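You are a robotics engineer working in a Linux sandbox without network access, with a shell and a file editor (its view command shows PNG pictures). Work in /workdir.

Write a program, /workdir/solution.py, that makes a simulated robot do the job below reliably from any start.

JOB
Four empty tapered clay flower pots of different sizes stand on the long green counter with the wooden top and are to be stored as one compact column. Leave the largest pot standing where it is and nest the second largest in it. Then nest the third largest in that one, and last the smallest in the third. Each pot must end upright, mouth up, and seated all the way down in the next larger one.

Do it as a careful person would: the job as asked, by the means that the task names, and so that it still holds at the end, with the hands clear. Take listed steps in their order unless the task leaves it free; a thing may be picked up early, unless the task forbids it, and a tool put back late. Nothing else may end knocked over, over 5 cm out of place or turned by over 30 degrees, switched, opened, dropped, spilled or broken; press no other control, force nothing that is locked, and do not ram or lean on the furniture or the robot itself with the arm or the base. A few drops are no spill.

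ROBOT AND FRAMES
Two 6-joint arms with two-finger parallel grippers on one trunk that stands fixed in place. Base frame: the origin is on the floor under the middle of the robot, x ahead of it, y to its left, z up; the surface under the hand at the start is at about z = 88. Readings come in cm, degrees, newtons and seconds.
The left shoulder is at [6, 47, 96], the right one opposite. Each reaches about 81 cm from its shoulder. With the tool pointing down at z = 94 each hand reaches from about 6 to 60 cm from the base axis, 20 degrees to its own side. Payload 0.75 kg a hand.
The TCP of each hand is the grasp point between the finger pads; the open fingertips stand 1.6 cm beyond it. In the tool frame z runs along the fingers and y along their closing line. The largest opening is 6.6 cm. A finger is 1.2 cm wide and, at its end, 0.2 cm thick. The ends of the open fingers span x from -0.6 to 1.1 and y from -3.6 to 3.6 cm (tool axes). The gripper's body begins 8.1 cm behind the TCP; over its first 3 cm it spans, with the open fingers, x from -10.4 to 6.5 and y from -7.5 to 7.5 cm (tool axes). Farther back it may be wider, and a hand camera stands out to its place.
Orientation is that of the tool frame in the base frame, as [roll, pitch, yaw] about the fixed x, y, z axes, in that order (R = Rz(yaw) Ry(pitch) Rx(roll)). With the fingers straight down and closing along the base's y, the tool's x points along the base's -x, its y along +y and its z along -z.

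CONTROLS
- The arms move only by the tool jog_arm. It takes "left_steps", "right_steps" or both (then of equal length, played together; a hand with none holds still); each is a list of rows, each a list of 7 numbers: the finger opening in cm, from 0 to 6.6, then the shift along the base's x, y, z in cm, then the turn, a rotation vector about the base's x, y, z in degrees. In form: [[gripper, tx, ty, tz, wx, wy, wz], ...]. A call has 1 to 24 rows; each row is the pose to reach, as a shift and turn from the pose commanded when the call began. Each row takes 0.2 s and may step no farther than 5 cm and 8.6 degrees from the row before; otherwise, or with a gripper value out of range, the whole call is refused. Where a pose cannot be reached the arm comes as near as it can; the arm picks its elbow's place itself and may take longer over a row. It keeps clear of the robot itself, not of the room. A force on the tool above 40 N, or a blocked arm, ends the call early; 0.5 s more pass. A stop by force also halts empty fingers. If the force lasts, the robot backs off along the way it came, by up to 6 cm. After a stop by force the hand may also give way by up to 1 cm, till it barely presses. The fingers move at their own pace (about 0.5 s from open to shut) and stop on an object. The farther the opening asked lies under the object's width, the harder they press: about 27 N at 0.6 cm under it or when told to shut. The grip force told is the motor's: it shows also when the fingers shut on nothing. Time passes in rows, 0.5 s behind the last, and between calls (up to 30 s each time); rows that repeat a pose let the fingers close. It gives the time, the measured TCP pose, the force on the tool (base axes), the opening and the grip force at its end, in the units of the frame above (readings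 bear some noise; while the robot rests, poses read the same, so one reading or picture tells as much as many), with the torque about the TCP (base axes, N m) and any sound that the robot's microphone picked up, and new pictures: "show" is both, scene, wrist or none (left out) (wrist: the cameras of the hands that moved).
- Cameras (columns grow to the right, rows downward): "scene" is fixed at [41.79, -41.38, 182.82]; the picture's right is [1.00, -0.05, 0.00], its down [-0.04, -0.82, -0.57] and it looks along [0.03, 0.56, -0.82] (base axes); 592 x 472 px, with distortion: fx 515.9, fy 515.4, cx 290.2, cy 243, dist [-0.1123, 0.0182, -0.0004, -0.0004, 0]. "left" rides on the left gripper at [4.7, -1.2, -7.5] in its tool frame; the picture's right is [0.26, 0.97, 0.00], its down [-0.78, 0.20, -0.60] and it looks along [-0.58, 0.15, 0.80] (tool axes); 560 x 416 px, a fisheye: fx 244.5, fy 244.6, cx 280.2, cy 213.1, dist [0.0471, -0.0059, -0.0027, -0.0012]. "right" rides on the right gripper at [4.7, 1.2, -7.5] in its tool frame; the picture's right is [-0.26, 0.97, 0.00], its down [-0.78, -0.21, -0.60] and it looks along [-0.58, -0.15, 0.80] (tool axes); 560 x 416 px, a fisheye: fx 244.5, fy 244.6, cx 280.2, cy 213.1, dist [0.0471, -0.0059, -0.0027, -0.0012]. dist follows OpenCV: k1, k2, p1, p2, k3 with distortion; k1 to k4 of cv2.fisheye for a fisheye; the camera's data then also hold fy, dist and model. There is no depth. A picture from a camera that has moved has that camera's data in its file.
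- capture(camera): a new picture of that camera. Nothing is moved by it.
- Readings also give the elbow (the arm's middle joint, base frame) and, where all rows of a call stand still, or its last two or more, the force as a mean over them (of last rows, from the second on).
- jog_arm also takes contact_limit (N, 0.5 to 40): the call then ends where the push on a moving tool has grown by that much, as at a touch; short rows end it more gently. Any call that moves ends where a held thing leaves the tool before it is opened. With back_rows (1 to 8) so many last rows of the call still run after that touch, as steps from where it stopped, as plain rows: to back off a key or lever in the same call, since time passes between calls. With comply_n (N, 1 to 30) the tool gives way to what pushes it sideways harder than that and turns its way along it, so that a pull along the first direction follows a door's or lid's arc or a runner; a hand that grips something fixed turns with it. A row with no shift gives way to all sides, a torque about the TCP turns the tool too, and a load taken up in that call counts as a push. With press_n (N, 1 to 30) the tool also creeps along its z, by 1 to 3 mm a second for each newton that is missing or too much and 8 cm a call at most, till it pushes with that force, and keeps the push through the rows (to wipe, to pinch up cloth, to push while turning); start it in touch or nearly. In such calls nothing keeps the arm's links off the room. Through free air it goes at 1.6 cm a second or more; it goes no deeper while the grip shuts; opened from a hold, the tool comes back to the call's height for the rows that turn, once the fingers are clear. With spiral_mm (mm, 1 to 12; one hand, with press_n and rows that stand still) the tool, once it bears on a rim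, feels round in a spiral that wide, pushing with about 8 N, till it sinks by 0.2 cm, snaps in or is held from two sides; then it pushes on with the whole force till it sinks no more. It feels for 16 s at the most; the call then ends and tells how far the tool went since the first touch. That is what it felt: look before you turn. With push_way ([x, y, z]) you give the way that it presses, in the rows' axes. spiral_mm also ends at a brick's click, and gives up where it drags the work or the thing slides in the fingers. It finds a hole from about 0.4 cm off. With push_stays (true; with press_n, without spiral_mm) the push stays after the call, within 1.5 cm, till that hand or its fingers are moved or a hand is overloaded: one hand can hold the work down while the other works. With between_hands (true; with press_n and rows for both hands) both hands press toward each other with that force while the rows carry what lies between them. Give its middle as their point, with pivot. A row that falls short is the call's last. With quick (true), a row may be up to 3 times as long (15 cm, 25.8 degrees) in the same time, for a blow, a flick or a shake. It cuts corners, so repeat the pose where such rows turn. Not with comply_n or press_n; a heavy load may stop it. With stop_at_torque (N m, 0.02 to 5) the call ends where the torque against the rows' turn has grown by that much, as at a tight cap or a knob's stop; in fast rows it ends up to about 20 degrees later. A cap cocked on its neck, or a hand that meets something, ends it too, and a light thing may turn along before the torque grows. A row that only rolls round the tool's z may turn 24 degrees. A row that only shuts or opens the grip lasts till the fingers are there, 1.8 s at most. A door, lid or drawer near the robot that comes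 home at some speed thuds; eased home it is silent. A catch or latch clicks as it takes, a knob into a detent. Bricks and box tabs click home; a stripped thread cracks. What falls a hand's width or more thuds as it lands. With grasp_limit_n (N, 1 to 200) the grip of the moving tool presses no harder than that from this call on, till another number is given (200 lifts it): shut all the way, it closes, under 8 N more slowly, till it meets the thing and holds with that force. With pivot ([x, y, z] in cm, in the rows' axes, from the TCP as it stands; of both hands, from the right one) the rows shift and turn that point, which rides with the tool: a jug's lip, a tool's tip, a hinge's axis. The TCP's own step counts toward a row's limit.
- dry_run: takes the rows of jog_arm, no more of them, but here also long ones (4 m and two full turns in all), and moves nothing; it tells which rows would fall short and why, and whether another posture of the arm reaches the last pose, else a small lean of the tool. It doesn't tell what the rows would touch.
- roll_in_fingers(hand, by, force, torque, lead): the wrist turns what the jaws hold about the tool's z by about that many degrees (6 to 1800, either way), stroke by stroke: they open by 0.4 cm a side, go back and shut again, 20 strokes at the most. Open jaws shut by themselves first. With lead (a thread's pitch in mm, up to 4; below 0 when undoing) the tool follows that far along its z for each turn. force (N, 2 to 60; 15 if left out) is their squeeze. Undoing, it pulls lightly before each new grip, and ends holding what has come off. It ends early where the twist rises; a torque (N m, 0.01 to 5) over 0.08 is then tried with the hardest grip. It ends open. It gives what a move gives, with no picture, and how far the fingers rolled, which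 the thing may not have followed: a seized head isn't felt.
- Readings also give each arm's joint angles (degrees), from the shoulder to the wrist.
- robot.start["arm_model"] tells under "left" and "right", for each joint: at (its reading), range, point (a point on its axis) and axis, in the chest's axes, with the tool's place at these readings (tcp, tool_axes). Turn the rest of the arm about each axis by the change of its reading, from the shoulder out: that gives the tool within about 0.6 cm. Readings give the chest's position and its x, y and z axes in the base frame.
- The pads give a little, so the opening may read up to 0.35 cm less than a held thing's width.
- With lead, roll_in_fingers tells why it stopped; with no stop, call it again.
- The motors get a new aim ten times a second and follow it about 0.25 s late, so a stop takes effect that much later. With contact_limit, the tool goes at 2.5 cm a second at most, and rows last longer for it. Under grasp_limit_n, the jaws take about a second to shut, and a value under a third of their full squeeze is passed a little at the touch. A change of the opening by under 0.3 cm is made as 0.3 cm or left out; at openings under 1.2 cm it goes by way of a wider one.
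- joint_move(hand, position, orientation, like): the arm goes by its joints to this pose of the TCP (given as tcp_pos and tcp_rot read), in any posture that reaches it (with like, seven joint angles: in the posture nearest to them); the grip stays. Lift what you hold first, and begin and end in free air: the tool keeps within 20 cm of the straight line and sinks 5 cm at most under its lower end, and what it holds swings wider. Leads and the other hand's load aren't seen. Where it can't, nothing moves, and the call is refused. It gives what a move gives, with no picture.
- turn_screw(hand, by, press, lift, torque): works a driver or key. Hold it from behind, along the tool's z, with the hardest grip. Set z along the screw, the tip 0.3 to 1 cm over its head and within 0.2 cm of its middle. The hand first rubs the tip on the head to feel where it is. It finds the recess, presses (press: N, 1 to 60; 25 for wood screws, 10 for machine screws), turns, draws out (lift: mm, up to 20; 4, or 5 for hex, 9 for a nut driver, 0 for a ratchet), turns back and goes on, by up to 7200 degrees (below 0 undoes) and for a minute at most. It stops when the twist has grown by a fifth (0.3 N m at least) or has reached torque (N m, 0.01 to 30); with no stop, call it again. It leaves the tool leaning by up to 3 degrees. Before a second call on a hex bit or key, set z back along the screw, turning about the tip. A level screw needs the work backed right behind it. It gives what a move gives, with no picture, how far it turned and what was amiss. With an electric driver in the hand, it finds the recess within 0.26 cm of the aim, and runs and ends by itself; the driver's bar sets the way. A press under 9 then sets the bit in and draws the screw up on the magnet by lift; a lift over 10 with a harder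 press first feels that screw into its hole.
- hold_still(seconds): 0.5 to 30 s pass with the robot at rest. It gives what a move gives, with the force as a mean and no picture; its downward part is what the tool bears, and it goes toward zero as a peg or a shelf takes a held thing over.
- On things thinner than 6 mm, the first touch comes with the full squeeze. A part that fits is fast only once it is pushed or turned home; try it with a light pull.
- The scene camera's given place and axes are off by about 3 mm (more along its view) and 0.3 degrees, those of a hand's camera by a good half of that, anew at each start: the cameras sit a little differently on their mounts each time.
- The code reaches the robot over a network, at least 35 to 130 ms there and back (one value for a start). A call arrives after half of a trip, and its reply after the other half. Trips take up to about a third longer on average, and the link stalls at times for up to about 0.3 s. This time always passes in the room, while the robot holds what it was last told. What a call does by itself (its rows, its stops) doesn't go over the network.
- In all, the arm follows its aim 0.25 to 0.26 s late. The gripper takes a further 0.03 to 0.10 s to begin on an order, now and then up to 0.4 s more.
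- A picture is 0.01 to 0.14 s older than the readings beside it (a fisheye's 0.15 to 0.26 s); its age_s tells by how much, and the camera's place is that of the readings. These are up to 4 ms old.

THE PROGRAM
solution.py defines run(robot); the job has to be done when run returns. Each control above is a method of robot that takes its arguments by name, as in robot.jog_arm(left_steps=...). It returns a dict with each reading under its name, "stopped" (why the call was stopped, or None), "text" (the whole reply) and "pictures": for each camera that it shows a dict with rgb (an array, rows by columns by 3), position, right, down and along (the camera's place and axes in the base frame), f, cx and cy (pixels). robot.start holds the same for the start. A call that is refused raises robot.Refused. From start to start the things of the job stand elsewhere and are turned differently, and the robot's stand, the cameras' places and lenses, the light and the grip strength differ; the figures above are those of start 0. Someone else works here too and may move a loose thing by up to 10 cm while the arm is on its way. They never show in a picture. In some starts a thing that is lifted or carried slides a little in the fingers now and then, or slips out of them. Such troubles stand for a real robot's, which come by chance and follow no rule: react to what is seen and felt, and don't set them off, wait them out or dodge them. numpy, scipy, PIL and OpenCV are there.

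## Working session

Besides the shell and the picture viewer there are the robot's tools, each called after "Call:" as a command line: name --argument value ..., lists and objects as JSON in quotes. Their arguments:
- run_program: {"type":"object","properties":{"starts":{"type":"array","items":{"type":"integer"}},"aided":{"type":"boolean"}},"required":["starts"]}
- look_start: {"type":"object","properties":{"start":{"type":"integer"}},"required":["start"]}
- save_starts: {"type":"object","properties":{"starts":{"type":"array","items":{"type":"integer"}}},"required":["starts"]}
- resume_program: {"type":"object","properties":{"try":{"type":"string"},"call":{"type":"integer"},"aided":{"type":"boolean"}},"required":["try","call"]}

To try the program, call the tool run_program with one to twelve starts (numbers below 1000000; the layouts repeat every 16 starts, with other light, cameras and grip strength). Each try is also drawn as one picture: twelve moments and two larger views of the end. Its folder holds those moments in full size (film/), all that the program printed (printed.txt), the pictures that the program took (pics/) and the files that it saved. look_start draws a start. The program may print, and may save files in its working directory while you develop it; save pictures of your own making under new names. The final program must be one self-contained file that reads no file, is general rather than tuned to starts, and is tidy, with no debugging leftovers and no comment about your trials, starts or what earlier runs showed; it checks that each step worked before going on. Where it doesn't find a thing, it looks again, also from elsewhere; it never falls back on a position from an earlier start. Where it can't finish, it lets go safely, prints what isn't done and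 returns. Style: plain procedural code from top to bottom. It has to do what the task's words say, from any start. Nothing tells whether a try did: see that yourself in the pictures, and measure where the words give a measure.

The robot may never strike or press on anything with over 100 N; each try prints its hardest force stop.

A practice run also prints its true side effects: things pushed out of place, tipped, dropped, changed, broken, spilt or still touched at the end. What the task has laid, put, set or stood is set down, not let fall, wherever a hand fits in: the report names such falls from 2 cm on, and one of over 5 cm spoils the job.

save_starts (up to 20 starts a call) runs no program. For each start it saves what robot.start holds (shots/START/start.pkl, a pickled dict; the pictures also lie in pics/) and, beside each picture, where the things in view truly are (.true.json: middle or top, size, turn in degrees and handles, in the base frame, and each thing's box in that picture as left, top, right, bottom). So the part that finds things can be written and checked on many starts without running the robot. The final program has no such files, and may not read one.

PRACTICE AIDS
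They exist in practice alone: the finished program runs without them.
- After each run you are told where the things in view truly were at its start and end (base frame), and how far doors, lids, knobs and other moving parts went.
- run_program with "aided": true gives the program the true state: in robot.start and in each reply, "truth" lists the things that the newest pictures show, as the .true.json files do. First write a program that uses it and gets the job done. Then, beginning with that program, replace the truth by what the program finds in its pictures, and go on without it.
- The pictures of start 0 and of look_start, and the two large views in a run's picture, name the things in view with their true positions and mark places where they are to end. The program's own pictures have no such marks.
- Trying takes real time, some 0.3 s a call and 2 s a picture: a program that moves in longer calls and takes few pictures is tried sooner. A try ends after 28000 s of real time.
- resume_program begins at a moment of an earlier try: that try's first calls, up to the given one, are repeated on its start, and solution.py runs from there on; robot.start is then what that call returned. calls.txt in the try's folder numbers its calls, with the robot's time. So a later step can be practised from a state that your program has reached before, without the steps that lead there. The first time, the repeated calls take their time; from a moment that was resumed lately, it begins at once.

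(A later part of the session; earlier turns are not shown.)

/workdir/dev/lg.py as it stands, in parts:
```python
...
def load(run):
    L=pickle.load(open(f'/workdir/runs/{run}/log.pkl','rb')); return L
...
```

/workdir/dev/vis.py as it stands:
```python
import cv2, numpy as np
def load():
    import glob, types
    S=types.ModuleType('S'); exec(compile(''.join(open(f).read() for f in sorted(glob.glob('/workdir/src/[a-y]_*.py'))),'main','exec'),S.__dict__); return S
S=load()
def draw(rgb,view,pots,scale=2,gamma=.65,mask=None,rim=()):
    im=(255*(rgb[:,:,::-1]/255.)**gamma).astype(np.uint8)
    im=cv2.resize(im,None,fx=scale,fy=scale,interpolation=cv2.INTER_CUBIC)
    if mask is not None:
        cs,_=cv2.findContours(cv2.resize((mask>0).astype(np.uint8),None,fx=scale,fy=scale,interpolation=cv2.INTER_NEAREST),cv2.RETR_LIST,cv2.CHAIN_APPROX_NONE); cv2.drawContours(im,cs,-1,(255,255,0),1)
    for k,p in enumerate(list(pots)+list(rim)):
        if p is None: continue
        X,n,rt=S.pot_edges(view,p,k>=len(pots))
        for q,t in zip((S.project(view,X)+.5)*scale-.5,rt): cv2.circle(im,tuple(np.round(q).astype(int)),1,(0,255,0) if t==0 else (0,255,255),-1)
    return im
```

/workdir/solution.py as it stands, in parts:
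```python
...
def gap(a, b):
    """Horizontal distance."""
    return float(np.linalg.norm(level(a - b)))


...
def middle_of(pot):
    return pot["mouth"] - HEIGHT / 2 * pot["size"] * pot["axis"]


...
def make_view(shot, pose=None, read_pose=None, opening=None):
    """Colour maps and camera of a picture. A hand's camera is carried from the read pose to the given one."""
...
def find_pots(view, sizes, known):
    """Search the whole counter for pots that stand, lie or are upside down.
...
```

```bash
cd /workdir; cat src/a_head.py; cat src/d_arm.py
```

```text
"""Nest four clay flower pots into one column, largest first.

Each pot is pinched by its collar, with the hand tilted as far as the arm's reach asks for, and is
guided into the largest pot by the hand's own camera. Lengths are in cm and angles in degrees.
A pot is a dict of its diameter ("size"), the middle of its mouth ("mouth") and its "axis".
A pose is a pair of the TCP's position and the tool's rotation matrix.
"""
import cv2
import numpy as np
from scipy.ndimage import map_coordinates
from scipy.spatial.transform import Rotation

UP = np.array([0.0, 0.0, 1.0])
COUNTER, TOP_THICKNESS = 88.0, 4.0
COUNTER_TOP = np.array([[0, 0, 999, 0, COUNTER]])
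HANDS = ("left", "right")

# The pots: diameters, and the other measures as shares of the diameter.
SIZES = (11.0, 9.0, 7.0, 6.0)
HEIGHT, COLLAR, SHOULDER_WIDTH, FOOT_WIDTH = 0.9, 0.175, 0.95, 0.63
WALL = 0.46
LARGEST = SIZES[0]

# Clay is redder than wood. The cameras' tone curve adds to the redness of both: log brightness, and what it adds there.
TONE_CURVE = [3.2, 3.65, 4.1, 4.3, 4.9], [0.0, -0.04, 0.07, 0.04, -0.13]

# A pot on its side: the angle by which its axis rises toward the mouth, and the height of its middle.
LYING_RISE, LYING_HEIGHT = 12.5, 0.4

# A pot's wall has eight flats, and it sinks all the way only with its flats along those of the next larger pot.
# The fingers shut to less than FLAT on a flat. Below: how far a rim lies above the next larger one, seated and caught.
FLAT_TO_FLAT, FLAT = 45, 0.52
SEATED = {9.0: -0.92, 7.0: -1.25, 6.0: 0.9}
CAUGHT = {9.0: -0.25, 7.0: -0.3, 6.0: 1.75}

# The grip: how deep the fingertips reach below the rim, the openings, and the forces.
PINCH_DEPTH = {11.0: 1.1, 9.0: 0.95, 7.0: 0.7, 6.0: 0.7}
WIDE, READY, LOOSE, EMPTY, SHUT = 6.6, 3.0, 1.3, 0.22, 0.0
CARRY_HEIGHT = 2.2
LIGHTLY, GENTLY, FIRMLY = 3, 8, 200

# A caught pot is turned from inside: how deep the fingertips reach into it, and the angle of one stroke.
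SPREAD_DEPTH = {9.0: 1.2, 7.0: 0.8, 6.0: 0.7}
TWIST = 17

# The coffee mill and the wall behind it, as upright cylinders round its crank's pivot: x, y, radius, bottom, top.
CRANK_HEIGHT = 109.5
MILL = np.array([[-7.5, -7.5, 1.6, 108, 111], [-5, -7, 1.6, 108, 111], [-4, -3.5, 1.6, 108.5, 110.5],
                 [-3.5, 0, 1.6, 108.3, 110.7], [2, 0, 3.6, 103.5, 114], [8, 0, 3.6, 106, 113], [2.2, 0, 5.3, 113, 126],
                 [113, 0, 100, 0, 200]])

# The same for the parts of the counter to either side of the mill that the kettle and the jugs take up.
KEEP_OUT = np.array([[-14.5, -39, 8.5, 0, 112], [-7, 62.5, 6.5, 0, 100.5], [-33, 69.5, 6, 0, 98.5]])

# The arms: shoulders, links, and the play that friction gives each joint to either side.
SHOULDER = {"left": np.array([6.0, 47.0, 96.0]), "right": np.array([6.0, -47.0, 96.0])}
UPPER_ARM, FOREARM, HAND_LENGTH = 30.58, 30.0, 19.97
PARKING = {"left": np.array([28.0, 45.0, 114.0]), "right": np.array([28.0, -47.0, 114.0])}
FULL_STRETCH = 56.8
JOINT_RANGE = np.array([[-120, 120], [-60, 78], [0, 150], [-165, 165], [12, 122], [-165, 165]])
PLAY = np.array([0.13, 1.1, 0.38, 0.05, 0.2, 0.08])

# A finger, slice by slice along the tool's z: z, x from and to, y from and to beyond half the opening.
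FINGERTIP = np.array([0.4, 0.0, 1.85])
FINGER = np.array([[1.85, -0.2, 1.0, -0.05, 0.4], [0.0, -0.8, 1.4, 0.1, 1.25], [-2.0, -1.6, 1.9, 0.25, 2.0],
                   [-3.6, -2.2, 2.3, 0.35, 2.4], [-4.5, -2.6, 3.1, 0.4, 2.5], [-5.5, -3.0, 3.6, 0.4, 2.6],
                   [-7.0, -3.0, 3.6, 0.4, 2.6]])

# The hand as spheres in the tool's frame: x, y (for a finger, beyond half the opening), z, radius.
FINGER_SPHERES = np.array([[0.3, 0.3, 0.9, 0.7], [0.2, 0.7, -1.5, 1.4], [0.2, 1.1, -4.5, 2.2]])
BODY_SPHERES = np.array([[0, -5, -9.5, 2.8], [0, 0, -9.5, 2.8], [0, 5, -9.5, 2.8], [4.9, 0, -8, 1.9], [-1, 0, -13, 4],
                         [-1, 0, -17, 3.5], [0, 0, -21, 4], [-9.3, 0, -11.5, 3.5]])

# A held pot as rings of spheres: the ring's width and depth, the number of spheres and their radius.
POT_SPHERES = (0.76, 0.1, 12, 0.14), (0.0, 0.55, 1, 0.42)

# A move whose cost is higher than this is not tried.
HOPELESS = 90


# ---------------------------------------------------------------- geometry

def unit(v):
    return v / (np.linalg.norm(v, axis=-1, keepdims=True) + 1e-12)


def level(v):
    return v * [1.0, 1.0, 0.0]


def gap(a, b):
    """Horizontal distance."""
    return float(np.linalg.norm(level(a - b)))


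def turn(vector):
    return Rotation.from_rotvec(vector, degrees=True).as_matrix()


def turn_between(start, end):
    return Rotation.from_matrix(end @ start.T).as_rotvec(degrees=True)


def angle(a, b):
    return float(np.degrees(np.arctan2(np.linalg.norm(np.cross(a, b)), a @ b)))


def align(a, b):
    """The smallest rotation that takes direction a to direction b."""
    return turn(unit(np.cross(a, b)) * angle(a, b))


def across(axis):
    """Two directions at right angles to the axis and to each other."""
    first = unit(np.cross(axis, np.eye(3)[np.argmin(np.abs(axis))]))
    return first, np.cross(axis, first)


def grid(*ranges):
    return np.stack(np.meshgrid(*ranges, indexing="ij"), -1).reshape(-1, len(ranges))


def span(reach, step):
    count = int(round(reach / step))
    return np.arange(-count, count + 1) * step


def make_pot(size, mouth, axis=UP):
    return {"size": size, "mouth": np.array(mouth, float), "axis": np.array(axis, float)}


def middle_of(pot):
    return pot["mouth"] - HEIGHT / 2 * pot["size"] * pot["axis"]


def is_upright(pot):
    return pot["axis"][2] > 0.97


def resting(size, place, axis=UP):
    """A pot on the counter with its middle over a place: upright, lying or upside down, as is nearest to the axis."""
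    if abs(axis[2]) > 0.7:
        axis, height = np.sign(axis[2]) * UP, HEIGHT / 2
    else:
        axis, height = unit(unit(level(axis)) + np.tan(np.radians(LYING_RISE)) * UP), LYING_HEIGHT
    return make_pot(size, level(place) + (COUNTER + height * size) * UP + HEIGHT / 2 * size * axis, axis)


def leaning(size, place, heading, tilt):
    """A pot on the edge of its foot with its middle over a place, tilted toward the heading."""
    sine, cosine = np.sin(np.radians(tilt)), np.cos(np.radians(tilt))
    axis, height = sine * heading + cosine * UP, (HEIGHT * cosine + FOOT_WIDTH * sine) / 2
    return make_pot(size, level(place) + (COUNTER + height * size) * UP + HEIGHT / 2 * size * axis, axis)


def ring(pot, width, depth, count=24):
    """Points round a pot; width and depth are shares of its diameter."""
    first, second = across(pot["axis"])
    phase = np.linspace(0, 2 * np.pi, count, endpoint=False)[:, None]
    spokes = np.cos(phase) * first + np.sin(phase) * second
    return pot["mouth"] + pot["size"] * (width / 2 * spokes - depth * pot["axis"])


def finger_points(side, opening, heights):
    """Points of a finger in the tool's frame, for each of some heights along the tool's z."""
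    x_from, x_to, y_from, y_to = (np.interp(-heights, -FINGER[:, 0], FINGER[:, k])[:, None] for k in range(1, 5))
    x, y = grid(np.linspace(0, 1, 7), np.linspace(0, 1, 3)).T
    x, y = x_from + x * (x_to - x_from), y_from + y * (y_to - y_from)
    return np.stack([x, side * (opening / 2 + y), heights[:, None] + 0 * x], -1)


def carried(pot, pose):
    """A pot that is given in the tool's frame, in the base frame."""
    return make_pot(pot["size"], pose[0] + pose[1] @ pot["mouth"], pose[1] @ pot["axis"])


def in_tool(pot, pose):
    return make_pot(pot["size"], (pot["mouth"] - pose[0]) @ pose[1], pot["axis"] @ pose[1])


# ---------------------------------------------------------------- the arms

def joints_of(hand, position, rotation):
    """Waist, shoulder, elbow, roll, pitch and spin for one pose or many, and the wrist's distance from the shoulder."""
    wrist = position - HAND_LENGTH * rotation[..., 2] - SHOULDER[hand]
    stretch = np.linalg.norm(wrist, axis=-1)
    elbow = np.arccos(np.clip((stretch ** 2 - UPPER_ARM ** 2 - FOREARM ** 2) / (2 * UPPER_ARM * FOREARM), -1, 1))
    waist = np.arctan2(wrist[..., 1], wrist[..., 0])
    bend = np.arctan2(FOREARM * np.sin(elbow), UPPER_ARM + FOREARM * np.cos(elbow))
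    shoulder = np.arccos(wrist[..., 2] / stretch) - bend
    forearm = Rotation.from_euler("ZY", np.stack([waist, shoulder + elbow], -1))
    wrist_joints = (forearm.inv() * Rotation.from_matrix(rotation)).as_euler("ZYZ")
    return np.degrees(np.concatenate([np.stack([waist, shoulder, elbow], -1), wrist_joints], -1)), stretch


def pose_of(hand, joints):
    """The pose for one set of joint angles or many."""
    upper_arm = Rotation.from_euler("ZY", joints[..., :2], degrees=True)
    forearm = Rotation.from_euler("ZY", joints[..., :2] + joints[..., 2:3] * [0, 1], degrees=True)
    tool = (forearm * Rotation.from_euler("ZYZ", joints[..., 3:], degrees=True)).as_matrix()
    wrist = SHOULDER[hand] + upper_arm.apply(UPPER_ARM * UP) + forearm.apply(FOREARM * UP)
    return wrist + HAND_LENGTH * tool[..., 2], tool


def read_pose(state, hand):
    reading = state["reading"]
    return (np.array(reading[hand + "_tcp_pos"], float),
            Rotation.from_euler("xyz", reading[hand + "_tcp_rot"], degrees=True).as_matrix())


def hand_pose(state, hand):
    """The read pose, corrected by the lean that the hand's camera has shown."""
    position, rotation = read_pose(state, hand)
    return position, rotation @ state["lean"][hand]


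def shifted(pose, shift):
    return pose[0] + shift, pose[1]


def subdivide(poses, longest, widest):
    fine = [poses[0]]
    for start, end in zip(poses, poses[1:]):
        shift, spin = end[0] - start[0], turn_between(start[1], end[1])
        count = int(max(1, np.ceil(np.linalg.norm(shift) / longest), np.ceil(np.linalg.norm(spin) / widest)))
        fine += [(start[0] + share * shift, turn(share * spin) @ start[1]) for share in np.arange(1, count + 1) / count]
    return fine


def drive(state, hand, path, step=2.5, free=True):
    """Take a hand through some poses; tells whether nothing stopped it.

    Each joint's aim leads by the play that its friction gives it, and falls back to the middle of that play once the
    hand is there. What a short move in free air misses by tells how wide the play is.
    """
    start = state["aim"].pop(hand, None) or read_pose(state, hand)
    as_read = [(position, rotation @ state["lean"][hand].T) for position, rotation in path]
    poses = subdivide([start] + as_read, step, 5.0)
    joints = [joints_of(hand, *pose)[0] for pose in poses]
    aims, lead, (low, high) = [start], np.zeros(6), state["play"][hand]
    for before, after in zip(joints, joints[1:]):
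        lead = np.clip(lead + 8 * (after - before), low, high)
        aims.append(pose_of(hand, after + lead))
    middle = (low + high) / 2
    aims = subdivide(aims + [aims[-1]] * 3 + [pose_of(hand, joints[-1] + middle)], 4.8, 8.3)
    for first in range(0, len(aims) - 1, 24):
        origin = aims[first]
        rows = [[state["opening"][hand], *(position - origin[0]).tolist(), *turn_between(origin[1], rotation).tolist()]
                for position, rotation in aims[first + 1:first + 25]]
        try:
            state["reading"] = state["robot"].jog_arm(**{hand + "_steps": rows})
        except state["robot"].Refused:
            return False
        if state["reading"]["stopped"] or "out of reach" in state["reading"]["text"]:
            return False
    if not free:
        state["aim"][hand] = poses[-1]
    elif np.linalg.norm(poses[-1][0] - start[0]) < 2:
        miss = joints_of(hand, *read_pose(state, hand))[0] - joints[-1]
        low, high = low + miss * (lead > low), high + miss * (lead < high)
    state["play"][hand] = np.clip(low - middle, -2.2 * PLAY, 0), np.clip(high - middle, 0, 2.2 * PLAY)
    return True


def reach(state, hand, path, within=0.3, step=2.5):
    """Drive along a path and correct what the readings show of the rest; tells whether the hand is there."""
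    goal = path[-1]
    for _ in range(3):
        if not drive(state, hand, path, step):
            return False
        (position, rotation), path = hand_pose(state, hand), [goal]
        miss = np.linalg.norm(goal[0] - position)
        if miss < within and np.linalg.norm(turn_between(rotation, goal[1])) < 2:
            break
    return miss < within + 0.5


def set_fingers(state, hand, opening, force=FIRMLY):
    """Open or shut the fingers; gives the opening that they come to."""
    state["opening"][hand] = opening
    rows = [[opening, 0, 0, 0, 0, 0, 0]] * (3 if force == FIRMLY else 8)
    state["reading"] = state["robot"].jog_arm(**{hand + "_steps": rows}, grasp_limit_n=force)
    return state["reading"][hand + "_opening"]


def hand_view(state, hand):
    shot = state["robot"].capture(camera=hand)["pictures"][hand]
    return make_view(shot, hand_pose(state, hand), read_pose(state, hand), state["reading"][hand + "_opening"])


def scene_view(state):
    return make_view(state["robot"].capture(camera="scene")["pictures"]["scene"])


def tilted(heading, tilt, axis=UP):
    """The tool's rotation that points down the axis, tilted toward the heading; the fingers close across both."""
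    along = heading * np.sin(np.radians(tilt)) - axis * np.cos(np.radians(tilt))
    closing = np.cross(axis, heading)
    return np.stack([np.cross(closing, along), closing, along], -1)
```

```bash
cd /workdir; python - <<'E'
from PIL import Image, ImageDraw
import json, numpy as np
names=['006','055','062','068','073']
ims=[]
for n in names:
    im=Image.open(f'runs/050_start127/pics/{n}_right.png').convert('RGB')
    j=json.load(open(f'runs/050_start127/pics/{n}_right.json'))
    print(n,{k:(np.round(v,2).tolist() if isinstance(v,list) else v) for k,v in j.items()})
    ImageDraw.Draw(im).text((5,5),n,fill='yellow'); ims.append(im)
im=Image.open('runs/050_start127/pics/035_scene.png').convert('RGB').resize((560,416)); ims.append(im)
W=Image.new('RGB',(560*3,416*2))
for i,im in enumerate(ims): W.paste(im,((i%3)*560,(i//3)*416))
W.save('tmp/v127.png')
E
cat src/b_vision.py
```

```text
006 {'position': [37.22, -23.83, 114.19], 'right': [0.1, 0.97, 0.22], 'down': [-0.2, -0.2, 0.96], 'along': [0.98, -0.14, 0.17], 'f': 244.5, 'cx': 280.2, 'cy': 213.1, 'fy': 244.6, 'dist': [0.05, -0.01, -0.0, -0.0], 'model': 'fisheye', 'age_s': 0.217}
055 {'position': [40.49, -16.17, 112.91], 'right': [-0.43, 0.89, 0.12], 'down': [0.57, 0.17, 0.8], 'along': [0.7, 0.42, -0.58], 'f': 244.5, 'cx': 280.2, 'cy': 213.1, 'fy': 244.6, 'dist': [0.05, -0.01, -0.0, -0.0], 'model': 'fisheye', 'age_s': 0.227}
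062 {'position': [54.57, -12.85, 103.13], 'right': [0.65, 0.31, 0.69], 'down': [-0.27, -0.76, 0.59], 'along': [0.71, -0.57, -0.41], 'f': 244.5, 'cx': 280.2, 'cy': 213.1, 'fy': 244.6, 'dist': [0.05, -0.01, -0.0, -0.0], 'model': 'fisheye', 'age_s': 0.209}
068 {'position': [53.8, -15.16, 102.56], 'right': [0.58, 0.61, 0.54], 'down': [0.01, -0.67, 0.74], 'along': [0.81, -0.43, -0.4], 'f': 244.5, 'cx': 280.2, 'cy': 213.1, 'fy': 244.6, 'dist': [0.05, -0.01, -0.0, -0.0], 'model': 'fisheye', 'age_s': 0.229}
073 {'position': [56.18, -16.21, 95.74], 'right': [0.45, 0.74, 0.5], 'down': [0.04, -0.57, 0.82], 'along': [0.89, -0.35, -0.29], 'f': 244.5, 'cx': 280.2, 'cy': 213.1, 'fy': 244.6, 'dist': [0.05, -0.01, -0.0, -0.0], 'model': 'fisheye', 'age_s': 0.213}


# ---------------------------------------------------------------- pictures

def project(view, points):
    x, y, z = np.moveaxis((points - view["eye"]) @ view["axes"].T, -1, 0)
    k = view["dist"]
    radius = np.hypot(x, y) + 1e-9
    off_axis = np.arctan2(radius, z)
    if view["model"] == "fisheye":
        t = np.minimum(off_axis, 1.6)
        scale = t * (1 + k[0] * t ** 2 + k[1] * t ** 4 + k[2] * t ** 6 + k[3] * t ** 8) / radius
    else:
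        t = np.tan(np.minimum(off_axis, 0.85))
        scale = t * (1 + k[0] * t ** 2 + k[1] * t ** 4 + k[4] * t ** 6) / radius
    return np.stack([view["f"] * scale * x + view["cx"], view["fy"] * scale * y + view["cy"]], -1)


def sample(image, pixels, order=1):
    return map_coordinates(image, [pixels[..., 1], pixels[..., 0]], order=order, cval=0.0)


def paint(mask, view, points, value=0):
    hull = cv2.convexHull(np.round(project(view, points)).astype(np.int32))
    cv2.fillConvexPoly(mask, hull, value)


def paint_pot(mask, view, pot, value=0):
    paint(mask, view, np.vstack([ring(pot, 1, 0), ring(pot, 1, COLLAR)]), value)
    paint(mask, view, np.vstack([ring(pot, SHOULDER_WIDTH, COLLAR), ring(pot, FOOT_WIDTH, HEIGHT)]), value)


def open_to(view, in_front=()):
    """The part of a picture that neither the fingers nor the given pots cover."""
    mask = view["open"].copy()
    for pot in in_front:
        paint_pot(mask, view, pot)
    return cv2.erode(mask, np.ones((5, 5), np.uint8), borderValue=0).astype(np.float32)


def open_against(view, pot, behind):
    """The same for a pot before another one, without that part of its outline where clay meets clay."""
    inside = np.zeros_like(view["open"])
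    paint_pot(inside, view, pot, 1)
    inside = cv2.erode(inside, np.ones((13, 13), np.uint8))
    return np.maximum(open_to(view, [behind]), open_to(view) * inside)


def make_view(shot, pose=None, read_pose=None, opening=None):
    """Colour maps and camera of a picture. A hand's camera is carried from the read pose to the given one."""
    view = {key: shot[key] for key in ("f", "fy", "cx", "cy", "dist", "model")}
    left, _, right = np.linalg.svd(np.array([shot["right"], shot["down"], shot["along"]], float))
    view["axes"], view["eye"] = left @ right, np.array(shot["position"], float)
    rgb = cv2.GaussianBlur(shot["rgb"].astype(np.float32), (0, 0), 0.8)
    view["open"] = np.ones(rgb.shape[:2], np.uint8)
    if pose is not None:
        correction = pose[1] @ read_pose[1].T
        view["eye"] = pose[0] + correction @ (view["eye"] - read_pose[0])
        view["axes"] = view["axes"] @ correction.T
        rows, columns = np.indices(rgb.shape[:2])
        view["open"][np.hypot(columns - view["cx"], rows - view["cy"]) > 1.12 * view["f"]] = 0
        for side in (-1, 1):
            slices = finger_points(side, opening, FINGER[:, 0])
            for near, far in zip(slices, slices[1:]):
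                paint(view["open"], view, pose[0] + np.vstack([near, far]) @ pose[1].T)
    logs = np.log(rgb + 3)
    view["light"] = logs.mean(2)
    view["red"] = logs @ np.float32([1.0, -1.64, 0.6]) - np.interp(view["light"], *TONE_CURVE).astype(np.float32)
    view["tint"] = logs[..., 0] - logs[..., 2]
    view["warm"] = np.clip((view["tint"] - 0.35) / 0.2, 0, 1)
    top = project(view, grid(np.arange(28, 80, 1.5), np.arange(-50, 40, 1.5), [COUNTER]))
    top = top[sample(view["warm"] * view["open"], top, 0) > 0.9]
    wood = np.percentile(sample(view["red"], top, 0), 45) if len(top) > 30 else np.median(view["red"])
    view["clay"] = np.clip((view["red"] - wood - 0.04) / 0.11, 0, 1) * view["warm"]
    return view


# ---------------------------------------------------------------- pots in pictures

def cone_outline(eye, mouths, axes, top, bottom, count):
    """Outline of cone sections seen from the eye; top and bottom are (radius, depth below the mouth).

    Gives points, a step along the outline at each, and which of them belong to the outline.
    """
    to_eye = eye - mouths
    rise = np.sum(to_eye * axes, -1, keepdims=True)
    aside = to_eye - rise * axes
    toward, sideways = unit(aside)[:, None], np.cross(axes, unit(aside))[:, None]
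    slope = (top[0] - bottom[0]) / (bottom[1] - top[1])
    distance = np.linalg.norm(aside, axis=-1, keepdims=True) + 1e-9
    edge = np.arccos(np.clip((top[0] + slope * (rise + top[1])) / distance, -1, 1))
    round_about = np.linspace(-np.pi, np.pi, count, endpoint=False) + 0 * edge
    down = (np.arange(max(2, int(count * (bottom[1] - top[1]) / (2 * np.pi * top[0])))) + 0.5)
    down = down / len(down) + 0 * edge
    phase = np.hstack([round_about, round_about[:, ::2], edge + 0 * down, -edge + 0 * down])
    share = np.hstack([0 * round_about, 0 * round_about[:, ::2] + 1, down, down])
    facing = np.abs(phase) < edge
    on_top, on_bottom = share == 0, share == 1
    seen = np.where(on_top, facing != (rise > -top[1]),
                    np.where(on_bottom, facing != (rise < -bottom[1]), (edge > 0.25) & (edge < 2.9)))
    spokes = np.cos(phase)[..., None] * toward + np.sin(phase)[..., None] * sideways
    radius, depth = (top[i] + share * (bottom[i] - top[i]) for i in (0, 1))
    points = mouths[:, None] + radius[..., None] * spokes - depth[..., None] * axes[:, None]
    along = np.where((on_top | on_bottom)[..., None], np.cross(axes[:, None], spokes), axes[:, None] + slope * spokes)
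    return points, along, seen


def score_poses(view, size, mouths, axes, slack, mask):
    """How well the clay colour ends at the outline of a pot at each of many poses: at best 1."""
    axes = np.broadcast_to(axes, mouths.shape)
    points, along, seen = cone_outline(view["eye"], mouths, axes, (0.505 * size, 0.03 * size),
                                       (FOOT_WIDTH / 2 * size, HEIGHT * size), 20)
    outward = unit(np.cross(along, points - view["eye"]))
    outward *= np.sign(np.sum(outward * (points - (mouths - 0.4 * size * axes)[:, None]), -1, keepdims=True))
    inner, outer = project(view, points - slack * outward), project(view, points + slack * outward)
    usable = seen * sample(mask, inner, 0) * sample(mask, outer, 0)
    inside = sample(view["clay"], inner)
    fit = inside - sample(view["clay"], outer) - 0.3 * (1 - inside)
    return (fit * usable).sum(1) / (0.65 * usable.sum(1) + 0.35 * seen.sum(1) + 1e-9)


def pot_edges(view, pot, rim_only):
    """Points on a pot's visible edges, their outward normals in the picture, and which lie on the rim's top."""
    size, mouth, axis = pot["size"], pot["mouth"], pot["axis"]
    to_eye = view["eye"] - mouth
    rise = to_eye @ axis
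    count = int(np.clip(0.45 * view["f"] * size / np.linalg.norm(to_eye), 28, 64))
    points, along, rim_top = [], [], []
    if not rim_only:
        collar = (size / 2, 0.0), (size / 2, COLLAR * size)
        body = (SHOULDER_WIDTH / 2 * size, COLLAR * size), (FOOT_WIDTH / 2 * size, HEIGHT * size)
        for part, other in ((collar, body), (body, collar)):
            spots, steps, seen = (a[0] for a in cone_outline(view["eye"], mouth[None], axis[None], *part, count))
            rays = spots - view["eye"]
            for share in np.linspace(0, 1, 5):
                radius, depth = (other[0][i] + share * (other[1][i] - other[0][i]) for i in (0, 1))
                crossing = rays * ((-depth - rise) / (rays @ axis + 1e-9))[:, None] + to_eye + depth * axis
                seen = seen & (np.linalg.norm(crossing, axis=1) > radius)
            points.append(spots[seen])
            along.append(steps[seen])
            rim_top.append(np.zeros(seen.sum()))
    if rise > 0.15 * size:
        for width, side in ((1 - 2 * WALL / size, -1), (1, 1))[:1 + rim_only]:
            spots = ring(pot, width, 0, count)
            spokes = unit(spots - mouth)
            seen = rim_only | (spokes @ unit(to_eye) > -0.5 * unit(to_eye) @ axis + 0.45 * (1 - unit(to_eye) @ axis))
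            points.append(spots[seen])
            along.append(np.cross(axis, spokes[seen]))
            rim_top.append(np.full(seen.sum(), side))
    if not points:
        return np.zeros((0, 3)), np.zeros((0, 2)), np.zeros(0)
    points, along, rim_top = np.vstack(points), np.vstack(along), np.hstack(rim_top)
    pixels = project(view, points)
    normals = unit(project(view, points + 0.01 * along) - pixels)[:, ::-1] * [1, -1]
    inward = np.where(rim_top[:, None] == 0, mouth - 0.3 * size * axis, mouth) - points
    normals *= -np.sign(np.sum(normals * (project(view, points + 0.01 * inward) - pixels), 1, keepdims=True))
    return points, normals, rim_top


def find_edges(view, mask, pixels, normals, rim_top, reach):
    """For each outline point the offset of the best edge along its normal, and that edge's strength."""
    offsets = np.arange(-reach - 1.5, reach + 1.6, 0.5)
    lines = pixels[:, None] + offsets[:, None] * normals[:, None]
    red, light, clay = (sample(view[name], lines) for name in ("red", "light", "clay"))
    red, light = red[:, :-6] - red[:, 6:], light[:, 1:-5] - light[:, 5:-1]
    outline = (0.7 * np.tanh(red / 0.14) + 0.55 * np.tanh(np.abs(light) / 0.25)) * (0.4 + 0.6 * clay[:, :-6])
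    strength = np.where(rim_top[:, None] == 0, outline, np.tanh(rim_top[:, None] * light / 0.4))
    visible = sample(mask, lines, 0)
    visible = visible[:, :-6] * visible[:, 6:]
    offsets = offsets[3:-3]
    best = np.argmax(strength * visible * (1 - 0.35 * (offsets / reach) ** 2), 1)
    usable = visible[:, len(offsets) // 2] > 0
    return offsets[best], np.clip(strength[np.arange(len(best)), best], 0, 1) * usable, usable


def fit_pot(view, start, prior, spread, mask, reaches, rim_only=False):
    """Fit a pot's edges to a picture, held to the prior by spread (cm across, cm up, degrees of lean).

    The result also tells the share of its visible edges that were found ("match") and their number ("support").
    """
    pot = make_pot(start["size"], start["mouth"], start["axis"])
    stiffness = 1 / np.array([spread[0], spread[0], spread[1], spread[2], spread[2]])
    for reach in reaches:
        points, normals, rim_top = pot_edges(view, pot, rim_only)
        if len(points) < 8:
            return dict(pot, match=0.0, support=0.0)
        pixels = project(view, points)
        offsets, strength, usable = find_edges(view, mask, pixels, normals, rim_top, reach)
        tolerance = 1.0 + 0.006 * pot["size"] * view["f"] / np.linalg.norm(points - view["eye"], axis=1)
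        pivots = np.array(across(pot["axis"]))
        motions = [np.broadcast_to(e, points.shape) for e in np.eye(3)]
        motions += [np.radians(np.cross(pivot, points - pot["mouth"])) for pivot in pivots]
        slopes = np.stack([np.sum((project(view, points + 0.01 * m) - pixels) * normals, 1) / 0.01 for m in motions], 1)
        pull = np.r_[prior["mouth"] - pot["mouth"], pivots @ np.degrees(np.cross(pot["axis"], prior["axis"]))]
        step = np.zeros(5)
        for width in (reach, reach / 2, reach / 4, reach / 4):
            weights = 0.5 * strength / (1 + ((offsets - slopes @ step) / np.maximum(width, tolerance)) ** 2) ** 2
            step = np.linalg.solve((slopes.T * weights) @ slopes + np.diag(stiffness ** 2),
                                   (slopes.T * weights) @ offsets + stiffness ** 2 * pull)
        pot["mouth"], pot["axis"] = pot["mouth"] + step[:3], turn(step[3:] @ pivots) @ pot["axis"]
    found = np.minimum(strength / 0.45, 1) * (np.abs(offsets - slopes @ step) < tolerance)
    return dict(pot, match=float(found.sum() / max(usable.sum(), 1)), support=float(found.sum()))


def peaks(scores, places, apart, count):
    """Indices of the best scores whose places lie apart."""
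    scores, chosen = scores.copy(), []
    for _ in range(count):
        chosen.append(int(np.argmax(scores)))
        scores[np.linalg.norm(places - places[chosen[-1]], axis=1) < apart] = -9
    return chosen


def refit(view, pot, doubt, lean, mask):
    """The best fit of a pot that is expected at a pose, give or take doubt (cm across and up) and lean (degrees)."""
    sideways = span(doubt[0], doubt[0] / 7)
    mouths = pot["mouth"] + grid(sideways, sideways, span(doubt[1], doubt[1] / 2))
    scores = score_poses(view, pot["size"], mouths, pot["axis"], 0.25 + doubt[0] / 14, mask)
    starts = [pot] + [dict(pot, mouth=mouths[index]) for index in peaks(scores, mouths, doubt[0] / 3, 3)]
    best = dict(pot, match=0.0, support=0.0)
    dice = np.random.default_rng(0)
    for trial in range(14):
        if trial >= len(starts):
            if best["match"] > 0.8:
                break
            base = best if trial % 2 else pot
            mouth = base["mouth"] + 0.3 * dice.normal(size=3) * np.minimum([doubt[0], doubt[0], doubt[1]], 1.5)
            starts.append(make_pot(pot["size"], mouth, turn(0.7 * lean * dice.normal(size=3)) @ base["axis"]))
        fit = fit_pot(view, starts[trial], pot, (doubt[0] / 2, doubt[1] / 2, lean / 2), mask, (10, 7, 5, 4, 4, 4))
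        if fit["match"] * fit["support"] > best["match"] * best["support"]:
            best = fit
    return best


def find_rim(view, mask, column, rims, size):
    """Where a pot's rim shows as a bright ring in the column, whose other rims lie at the given heights.

    Gives its height above the next larger rim, and how clear the ring is: at best 1.
    """
    outer = rims[SIZES[SIZES.index(size) - 1]]
    rises, scores = np.arange(SEATED[size] - 0.5, CAUGHT[size] + 0.5, 0.05), []
    for height in outer + rises:
        visible = mask
        for other, above in rims.items():
            if above > height + 0.1:
                mouth = np.zeros(mask.shape, np.uint8)
                paint(mouth, view, ring(dict(column, size=other), 1 - 2 * WALL / other, -above / other), 1)
                visible = visible * mouth
        rings = [project(view, ring(dict(column, size=size), 1 - (1.1 * WALL + inset) / size, -height / size, 72))
                 for inset in (0, -0.8, 0.8)]
        on_rim, *beside = (sample(view["light"], pixels) for pixels in rings)
        usable = sample(visible, rings[0], 0)
        scores.append(np.tanh((on_rim - beside) / 0.3).mean(0) @ usable / max(usable.sum(), 30))
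    return rises[np.argmax(scores)], max(scores)


def fit_guess(view, guess, spread, mask):
    """The fit near a guessed pot, with a score for its colour and its edges: at best 1.5."""
    pot = fit_pot(view, guess, guess, spread, mask, (3, 2, 2, 2))
    colour = score_poses(view, pot["size"], pot["mouth"][None], pot["axis"], 0.35, mask)[0]
    return dict(pot, score=colour + 0.5 * pot["match"])


def find_pots(view, sizes, known):
    """Search the whole counter for pots that stand, lie or are upside down.

    Gives them by size, together with the known ones that nothing speaks against.
    """
    places = grid(np.arange(22, 86, 0.8), np.arange(-54, 40, 0.8), [0])
    sideways = [turn(azimuth * UP)[0] for azimuth in range(0, 360, 20)]
    mask = open_to(view)
    clay = cv2.blur(view["clay"] * mask, (9, 9))
    spread, discount = ((3.0, 1.2, 3.0), 0.12) if view["model"] == "fisheye" else ((2.0, 0.3, 1.0), 0.0)
    fits = [dict(pot, score=pot.get("score", 0.9)) for pot in known.values()]
    for size in sizes:
        stances = ([UP], spread[2], 0.0), (sideways, 8, 0.1), ([-UP], spread[2], 0.1)
        for axes, lean, unlikely in stances[:1 if size == LARGEST else 3]:
            models = [resting(size, np.zeros(3), axis) for axis in axes]
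            near = places[sample(clay, project(view, places + middle_of(models[0]) + 0.15 * size * UP), 0) > 0.2]
            if not len(near):
                continue
            mouths = np.vstack([near + model["mouth"] for model in models])
            axes = np.repeat([model["axis"] for model in models], len(near), 0)
            scores = score_poses(view, size, mouths, axes, 0.55, mask)
            for index in peaks(scores, mouths, 3.0, 5):
                if scores[index] > 0.2:
                    pot = fit_guess(view, make_pot(size, mouths[index], axes[index]), (*spread[:2], lean), mask)
                    score = pot["score"] - unlikely - discount
                    fits.append(dict(resting(size, middle_of(pot), pot["axis"]), score=score))
    found = {}
    for pot in sorted(fits, key=lambda fit: -fit["score"]):
        apart = all(gap(middle_of(pot), middle_of(other)) > 0.4 * (pot["size"] + size) for size, other in found.items())
        if pot["score"] > 0.72 and apart and pot["size"] not in found:
            found[pot["size"]] = pot
    return found


def find_tucked(view, size, others):
    """A pot under the overhang of the largest one, leaning away from it or lying; None if there is none."""
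    guesses, mask = [], open_to(view, others.values())
    for outward in turn(np.outer(range(0, 360, 8), UP))[:, 0]:
        for share in (0.37, 0.41):
            place = others[LARGEST]["mouth"] + share * (LARGEST + size) * outward
            guesses += [leaning(size, place, outward, tilt) for tilt in (17, 25)]
            guesses += [resting(size, place, turn(azimuth * UP) @ outward) for azimuth in range(-120, 121, 20)]
    mouths, axes = (np.array([guess[key] for guess in guesses]) for key in ("mouth", "axis"))
    fits = [fit_guess(view, guesses[index], (1.0, 0.5, 5), mask)
            for index in peaks(score_poses(view, size, mouths, axes, 0.55, mask), mouths, 2.0, 4)]
    best = max(fits, key=lambda fit: fit["score"])
    return best if best["score"] > 0.85 and best["support"] > 17 else None
```

View /workdir/tmp/v127.png

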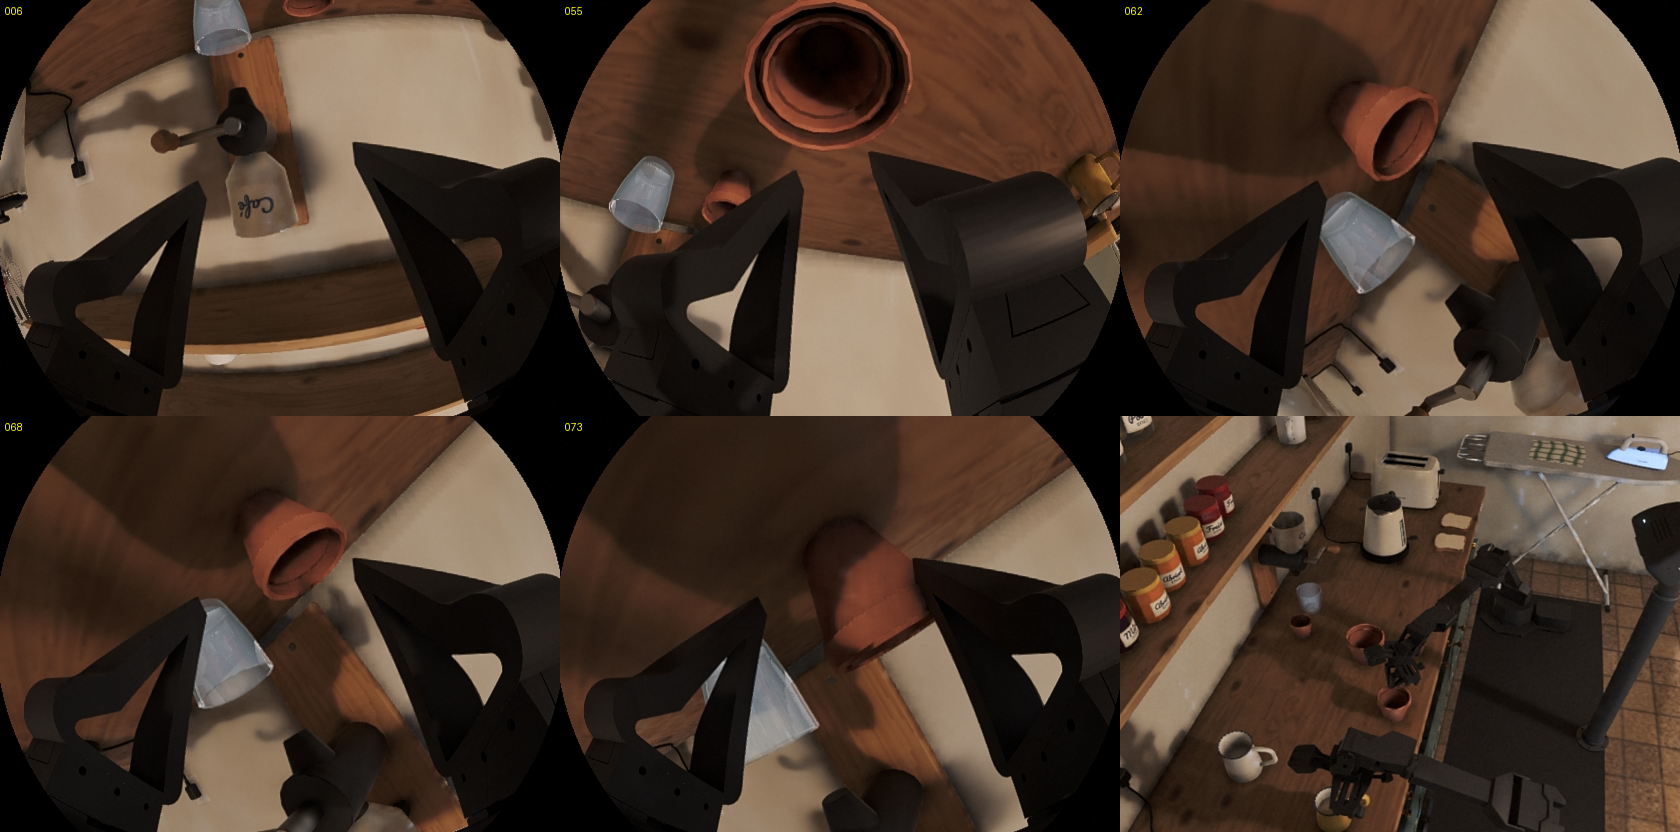

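```bash
cd /workdir; cat dev/t_track.py; cat > dev/t_127.py <<'E'
import sys, json, numpy as np
sys.path.insert(0,'/workdir')
from PIL import Image
import solution as S
from scipy.spatial.transform import Rotation
run=sys.argv[1]
def shot(n):
    j=json.load(open(f'/workdir/runs/{run}/pics/{n}.json')); j['rgb']=np.array(Image.open(f'/workdir/runs/{run}/pics/{n}.png').convert('RGB')); j.setdefault('model','pinhole'); return j
def show(f): return {s:(np.round(p['mouth'],1).tolist(),np.round(p['axis'],2).tolist(),round(p['score'],2)) for s,p in f.items()}
orig=S.fit_guess
def fg(view,guess,spread,mask):
    p=orig(view,guess,spread,mask)
    if S.gap(S.middle_of(p),np.array([68.2,-17.5,0]))<5 and p['score']>0.6: print('    ',p['size'],np.round(S.middle_of(p),1),np.round(p['axis'],2),round(p['score'],2),round(p['match'],2),round(p['support'],1))
    return p
S.fit_guess=fg
for n in ['000_scene','001_scene','002_scene','035_scene']:
    v=S.make_view(shot(n)); print(n); print(show(S.find_pots(v,S.SIZES,{})))
E
python dev/t_127.py 050_start127
```

```text
from vis import S; import sys,glob,json,numpy as np
from PIL import Image
r=sys.argv[1]
for f in sorted(glob.glob(f'/workdir/runs/{r}/pics/*_scene.png')):
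    j=json.load(open(f[:-3]+'json')); j['rgb']=np.array(Image.open(f).convert('RGB'))
    v=S.make_view(j); P=S.find_pots(v,S.SIZES,{})
    print(f[-13:],' '.join(f"{D:.0f}:{S.middle_of(p)[:2].round(1)}" for D,p in sorted(P.items(),reverse=True)))
000_scene
     7.0 [ 68.3 -18.1  91.1] [ 0. -0.  1.] 0.95 0.85 45.0
     7.0 [ 68.3 -18.5  90.9] [ 0.55 -0.81  0.19] 1.03 0.94 34.0
     7.0 [ 69.5 -19.2  90.9] [-0.76  0.63  0.18] 0.84 0.7 36.5
     7.0 [ 68.3 -20.4  90.8] [0.51 0.83 0.21] 0.62 0.63 32.7
     7.0 [ 68.6 -19.7  91.1] [ 0. -0. -1.] 0.72 0.75 27.0
     6.0 [ 68.9 -18.8  90.7] [-0. -0.  1.] 0.61 0.8 42.4
     6.0 [ 67.8 -19.4  90.1] [0.14 0.94 0.32] 0.66 0.6 31.1
     6.0 [ 69.7 -21.3  90.5] [0.13 0.97 0.19] 0.68 0.6 31.9
     6.0 [ 68.1 -18.4  90.6] [ 0.17 -0.97  0.17] 0.69 0.86 31.0
     6.0 [ 68.7 -19.5  90.7] [-0.  0. -1.] 0.64 0.78 28.0
{6.0: ([32.5, -18.7, 93.4], [0.0, 0.0, 1.0], np.float64(1.11)), 9.0: ([32.4, 6.2, 96.1], [0.0, 0.0, 1.0], np.float64(1.03)), 11.0: ([45.4, -13.1, 97.9], [0.0, 0.0, 1.0], np.float64(0.96)), 7.0: ([68.3, -18.1, 94.3], [0.0, 0.0, 1.0], np.float64(0.95))}
001_scene
     7.0 [ 68.2 -18.3  91.1] [0. 0. 1.] 0.93 0.89 47.4
     7.0 [ 68.4 -18.6  90.9] [ 0.55 -0.82  0.18] 1.04 0.94 34.0
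     7.0 [ 69.4 -19.5  90.8] [-0.78  0.59  0.21] 0.9 0.71 36.7
     7.0 [ 69.3 -20.   90.7] [-0.73 -0.63  0.25] 0.68 0.63 34.7
     7.0 [ 69.1 -20.2  91.1] [ 0. -0. -1.] 0.65 0.75 27.0
     6.0 [ 68.8 -18.6  90.7] [ 0. -0.  1.] 0.63 0.77 40.7
     6.0 [ 69.2 -19.1  90.3] [-0.79  0.55  0.25] 0.73 0.66 34.5
     6.0 [ 68.  -18.5  90.5] [ 0.24 -0.95  0.19] 0.71 0.89 32.0
     6.0 [ 69.2 -20.6  90.5] [0.72 0.67 0.19] 0.69 0.69 37.4
     6.0 [ 68.6 -19.6  90.7] [ 0.  0. -1.] 0.74 0.92 33.0
{6.0: ([32.5, -18.7, 93.4], [0.0, 0.0, 1.0], np.float64(1.08)), 9.0: ([32.4, 6.2, 96.1], [0.0, 0.0, 1.0], np.float64(1.05)), 7.0: ([70.1, -21.2, 91.5], [0.54, -0.81, 0.22], np.float64(0.94)), 11.0: ([45.4, -13.1, 97.9], [0.0, 0.0, 1.0], np.float64(0.94))}
002_scene
     7.0 [ 68.1 -18.1  91.1] [ 0. -0.  1.] 1.0 0.9 47.8
     7.0 [ 68.3 -18.5  90.8] [ 0.55 -0.81  0.2 ] 1.07 0.94 34.0
     7.0 [ 68.7 -19.8  90.9] [-0.22  0.96  0.18] 0.64 0.63 34.5
     7.0 [ 69.4 -20.2  90.6] [-0.72 -0.64  0.27] 0.7 0.79 35.5
     7.0 [ 69.1 -20.5  91.1] [ 0. -0. -1.] 0.69 0.77 27.8
     6.0 [ 67.9 -19.6  90.1] [-0.12  0.93  0.35] 0.73 0.55 31.2
     6.0 [ 67.8 -18.5  90.5] [ 0.29 -0.94  0.2 ] 0.68 0.79 28.5
     6.0 [ 68.6 -19.9  90.7] [ 0.  0. -1.] 0.64 0.76 27.3
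{6.0: ([32.5, -18.7, 93.4], [0.0, 0.0, 1.0], np.float64(1.11)), 9.0: ([32.4, 6.2, 96.1], [0.0, 0.0, 1.0], np.float64(1.01)), 7.0: ([68.1, -18.1, 94.3], [0.0, 0.0, 1.0], np.float64(1.0)), 11.0: ([45.5, -13.0, 97.9], [0.0, 0.0, 1.0], np.float64(0.96))}
035_scene
     7.0 [ 68.  -18.2  91.1] [ 0. -0.  1.] 1.06 0.91 48.0
     7.0 [ 68.1 -18.5  90.7] [ 0.49 -0.84  0.25] 1.03 0.94 34.0
     7.0 [ 69.1 -20.6  90.5] [-0.24  0.92  0.3 ] 0.68 0.67 37.0
     7.0 [ 68.7 -19.5  91.1] [ 0. -0. -1.] 0.71 0.77 27.9
     6.0 [ 67.4 -17.3  90.7] [0. 0. 1.] 0.63 0.58 31.0
     6.0 [ 68.7 -19.   90.7] [-0. -0.  1.] 0.66 0.89 47.0
     6.0 [ 69.3 -19.2  90.2] [-0.76  0.58  0.31] 0.73 0.68 38.0
     6.0 [ 69.6 -21.6  90.1] [0.06 0.95 0.3 ] 0.64 0.74 39.1
     6.0 [ 69.8 -21.1  90.3] [-0.86  0.44  0.25] 0.66 0.77 40.7
     6.0 [ 69.  -19.5  90.3] [ 0.26 -0.93  0.26] 0.71 0.86 31.0
     6.0 [ 68.5 -19.9  90.7] [ 0.  0. -1.] 0.71 0.83 30.0
{7.0: ([68.0, -18.2, 94.3], [0.0, 0.0, 1.0], np.float64(1.06)), 9.0: ([33.2, 6.3, 96.1], [0.0, 0.0, 1.0], np.float64(1.03))}
```

```bash
cd /workdir; cat dev/vis.py | head -40; ls dev; cat runs/050_start127/pics/062_right.json; ls runs | wc -l; ls runs | sed 's/_start.*//' | uniq -c | tr '\n' ' '
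```

```text
import cv2, numpy as np
def load():
    import glob, types
    S=types.ModuleType('S'); exec(compile(''.join(open(f).read() for f in sorted(glob.glob('/workdir/src/[a-y]_*.py'))),'main','exec'),S.__dict__); return S
S=load()
def draw(rgb,view,pots,scale=2,gamma=.65,mask=None,rim=()):
    im=(255*(rgb[:,:,::-1]/255.)**gamma).astype(np.uint8)
    im=cv2.resize(im,None,fx=scale,fy=scale,interpolation=cv2.INTER_CUBIC)
    if mask is not None:
        cs,_=cv2.findContours(cv2.resize((mask>0).astype(np.uint8),None,fx=scale,fy=scale,interpolation=cv2.INTER_NEAREST),cv2.RETR_LIST,cv2.CHAIN_APPROX_NONE); cv2.drawContours(im,cs,-1,(255,255,0),1)
    for k,p in enumerate(list(pots)+list(rim)):
        if p is None: continue
        X,n,rt=S.pot_edges(view,p,k>=len(pots))
        for q,t in zip((S.project(view,X)+.5)*scale-.5,rt): cv2.circle(im,tuple(np.round(q).astype(int)),1,(0,255,0) if t==0 else (0,255,255),-1)
    return im
calib.py
calib2.py
calls.py
col.py
cols.py
cz.py
data.py
depth.py
ed.py
explore_lib.py
geo.py
kin.py
lg.py
mk_deep.py
mont.py
plot.py
polar.py
prof.py
raw.py
rect.py
seg.sh
sm.py
t_127.py
t_clay.py
t_col.py
t_colmove.py
t_cover.py
t_cover2.py
t_cv.py
t_drive.py
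t_edge.py
t_find.py
t_find2.py
t_fit2.py
t_flat.py
t_harm.py
t_harm2.py
t_held.py
t_jump.py
t_lag.py
t_loss.py
t_m.py
t_mill.py
t_mill2.py
t_mill3.py
t_miss.py
t_near.py
t_path.py
t_phase.py
t_pinch.py
t_plan.py
t_plan2.py
t_plan3.py
t_pol.py
t_refit.py
t_rel.py
t_scan.py
t_scan2.py
t_scene.py
t_seat.py
t_show.py
t_slide.py
t_tau.py
t_tau2.py
t_tilt.py
t_tol.py
t_tone.py
t_tr.py
t_tr2.py
t_track.py
t_track2.py
t_tuck.py
t_w.py
t_wall.py
tr.sh
track.py
vis.py
x_debug.py
x_deep.py
x_deep2.py
x_depth.py
x_drop.py
x_feel.py
x_fumble.py
x_inside.py
x_mill.py
x_moved.py
x_noop.py
x_resume.py
x_skew.py
x_spread.py
x_touch.py
x_twist.py
x_wall.py
zoom.py
{"position": [54.57, -12.85, 103.13], "right": [0.6498, 0.3098, 0.6941], "down": [-0.268, -0.7612, 0.5906], "along": [0.7113, -0.5698, -0.4115], "f": 244.5, "cx": 280.2, "cy": 213.1, "fy": 244.6, "dist": [0.0471, -0.0059, -0.0027, -0.0012], "model": "fisheye", "age_s": 0.209}212
      1 002       1 003       1 004       3 005      12 007       2 008       4 009       1 010       4 011       1 012       1 013       4 014       3 015       6 016       3 017       6 018      10 019       1 020       1 021       1 022       1 023       1 024       7 025       1 026       1 027      12 028       1 029       1 030       3 031      12 032       4 033       2 034       4 035      12 036       2 037      12 038      12 039       1 040       1 041       1 042       1 043      12 044      12 045       8 046       8 047       1 048       1 049      12 050 
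```

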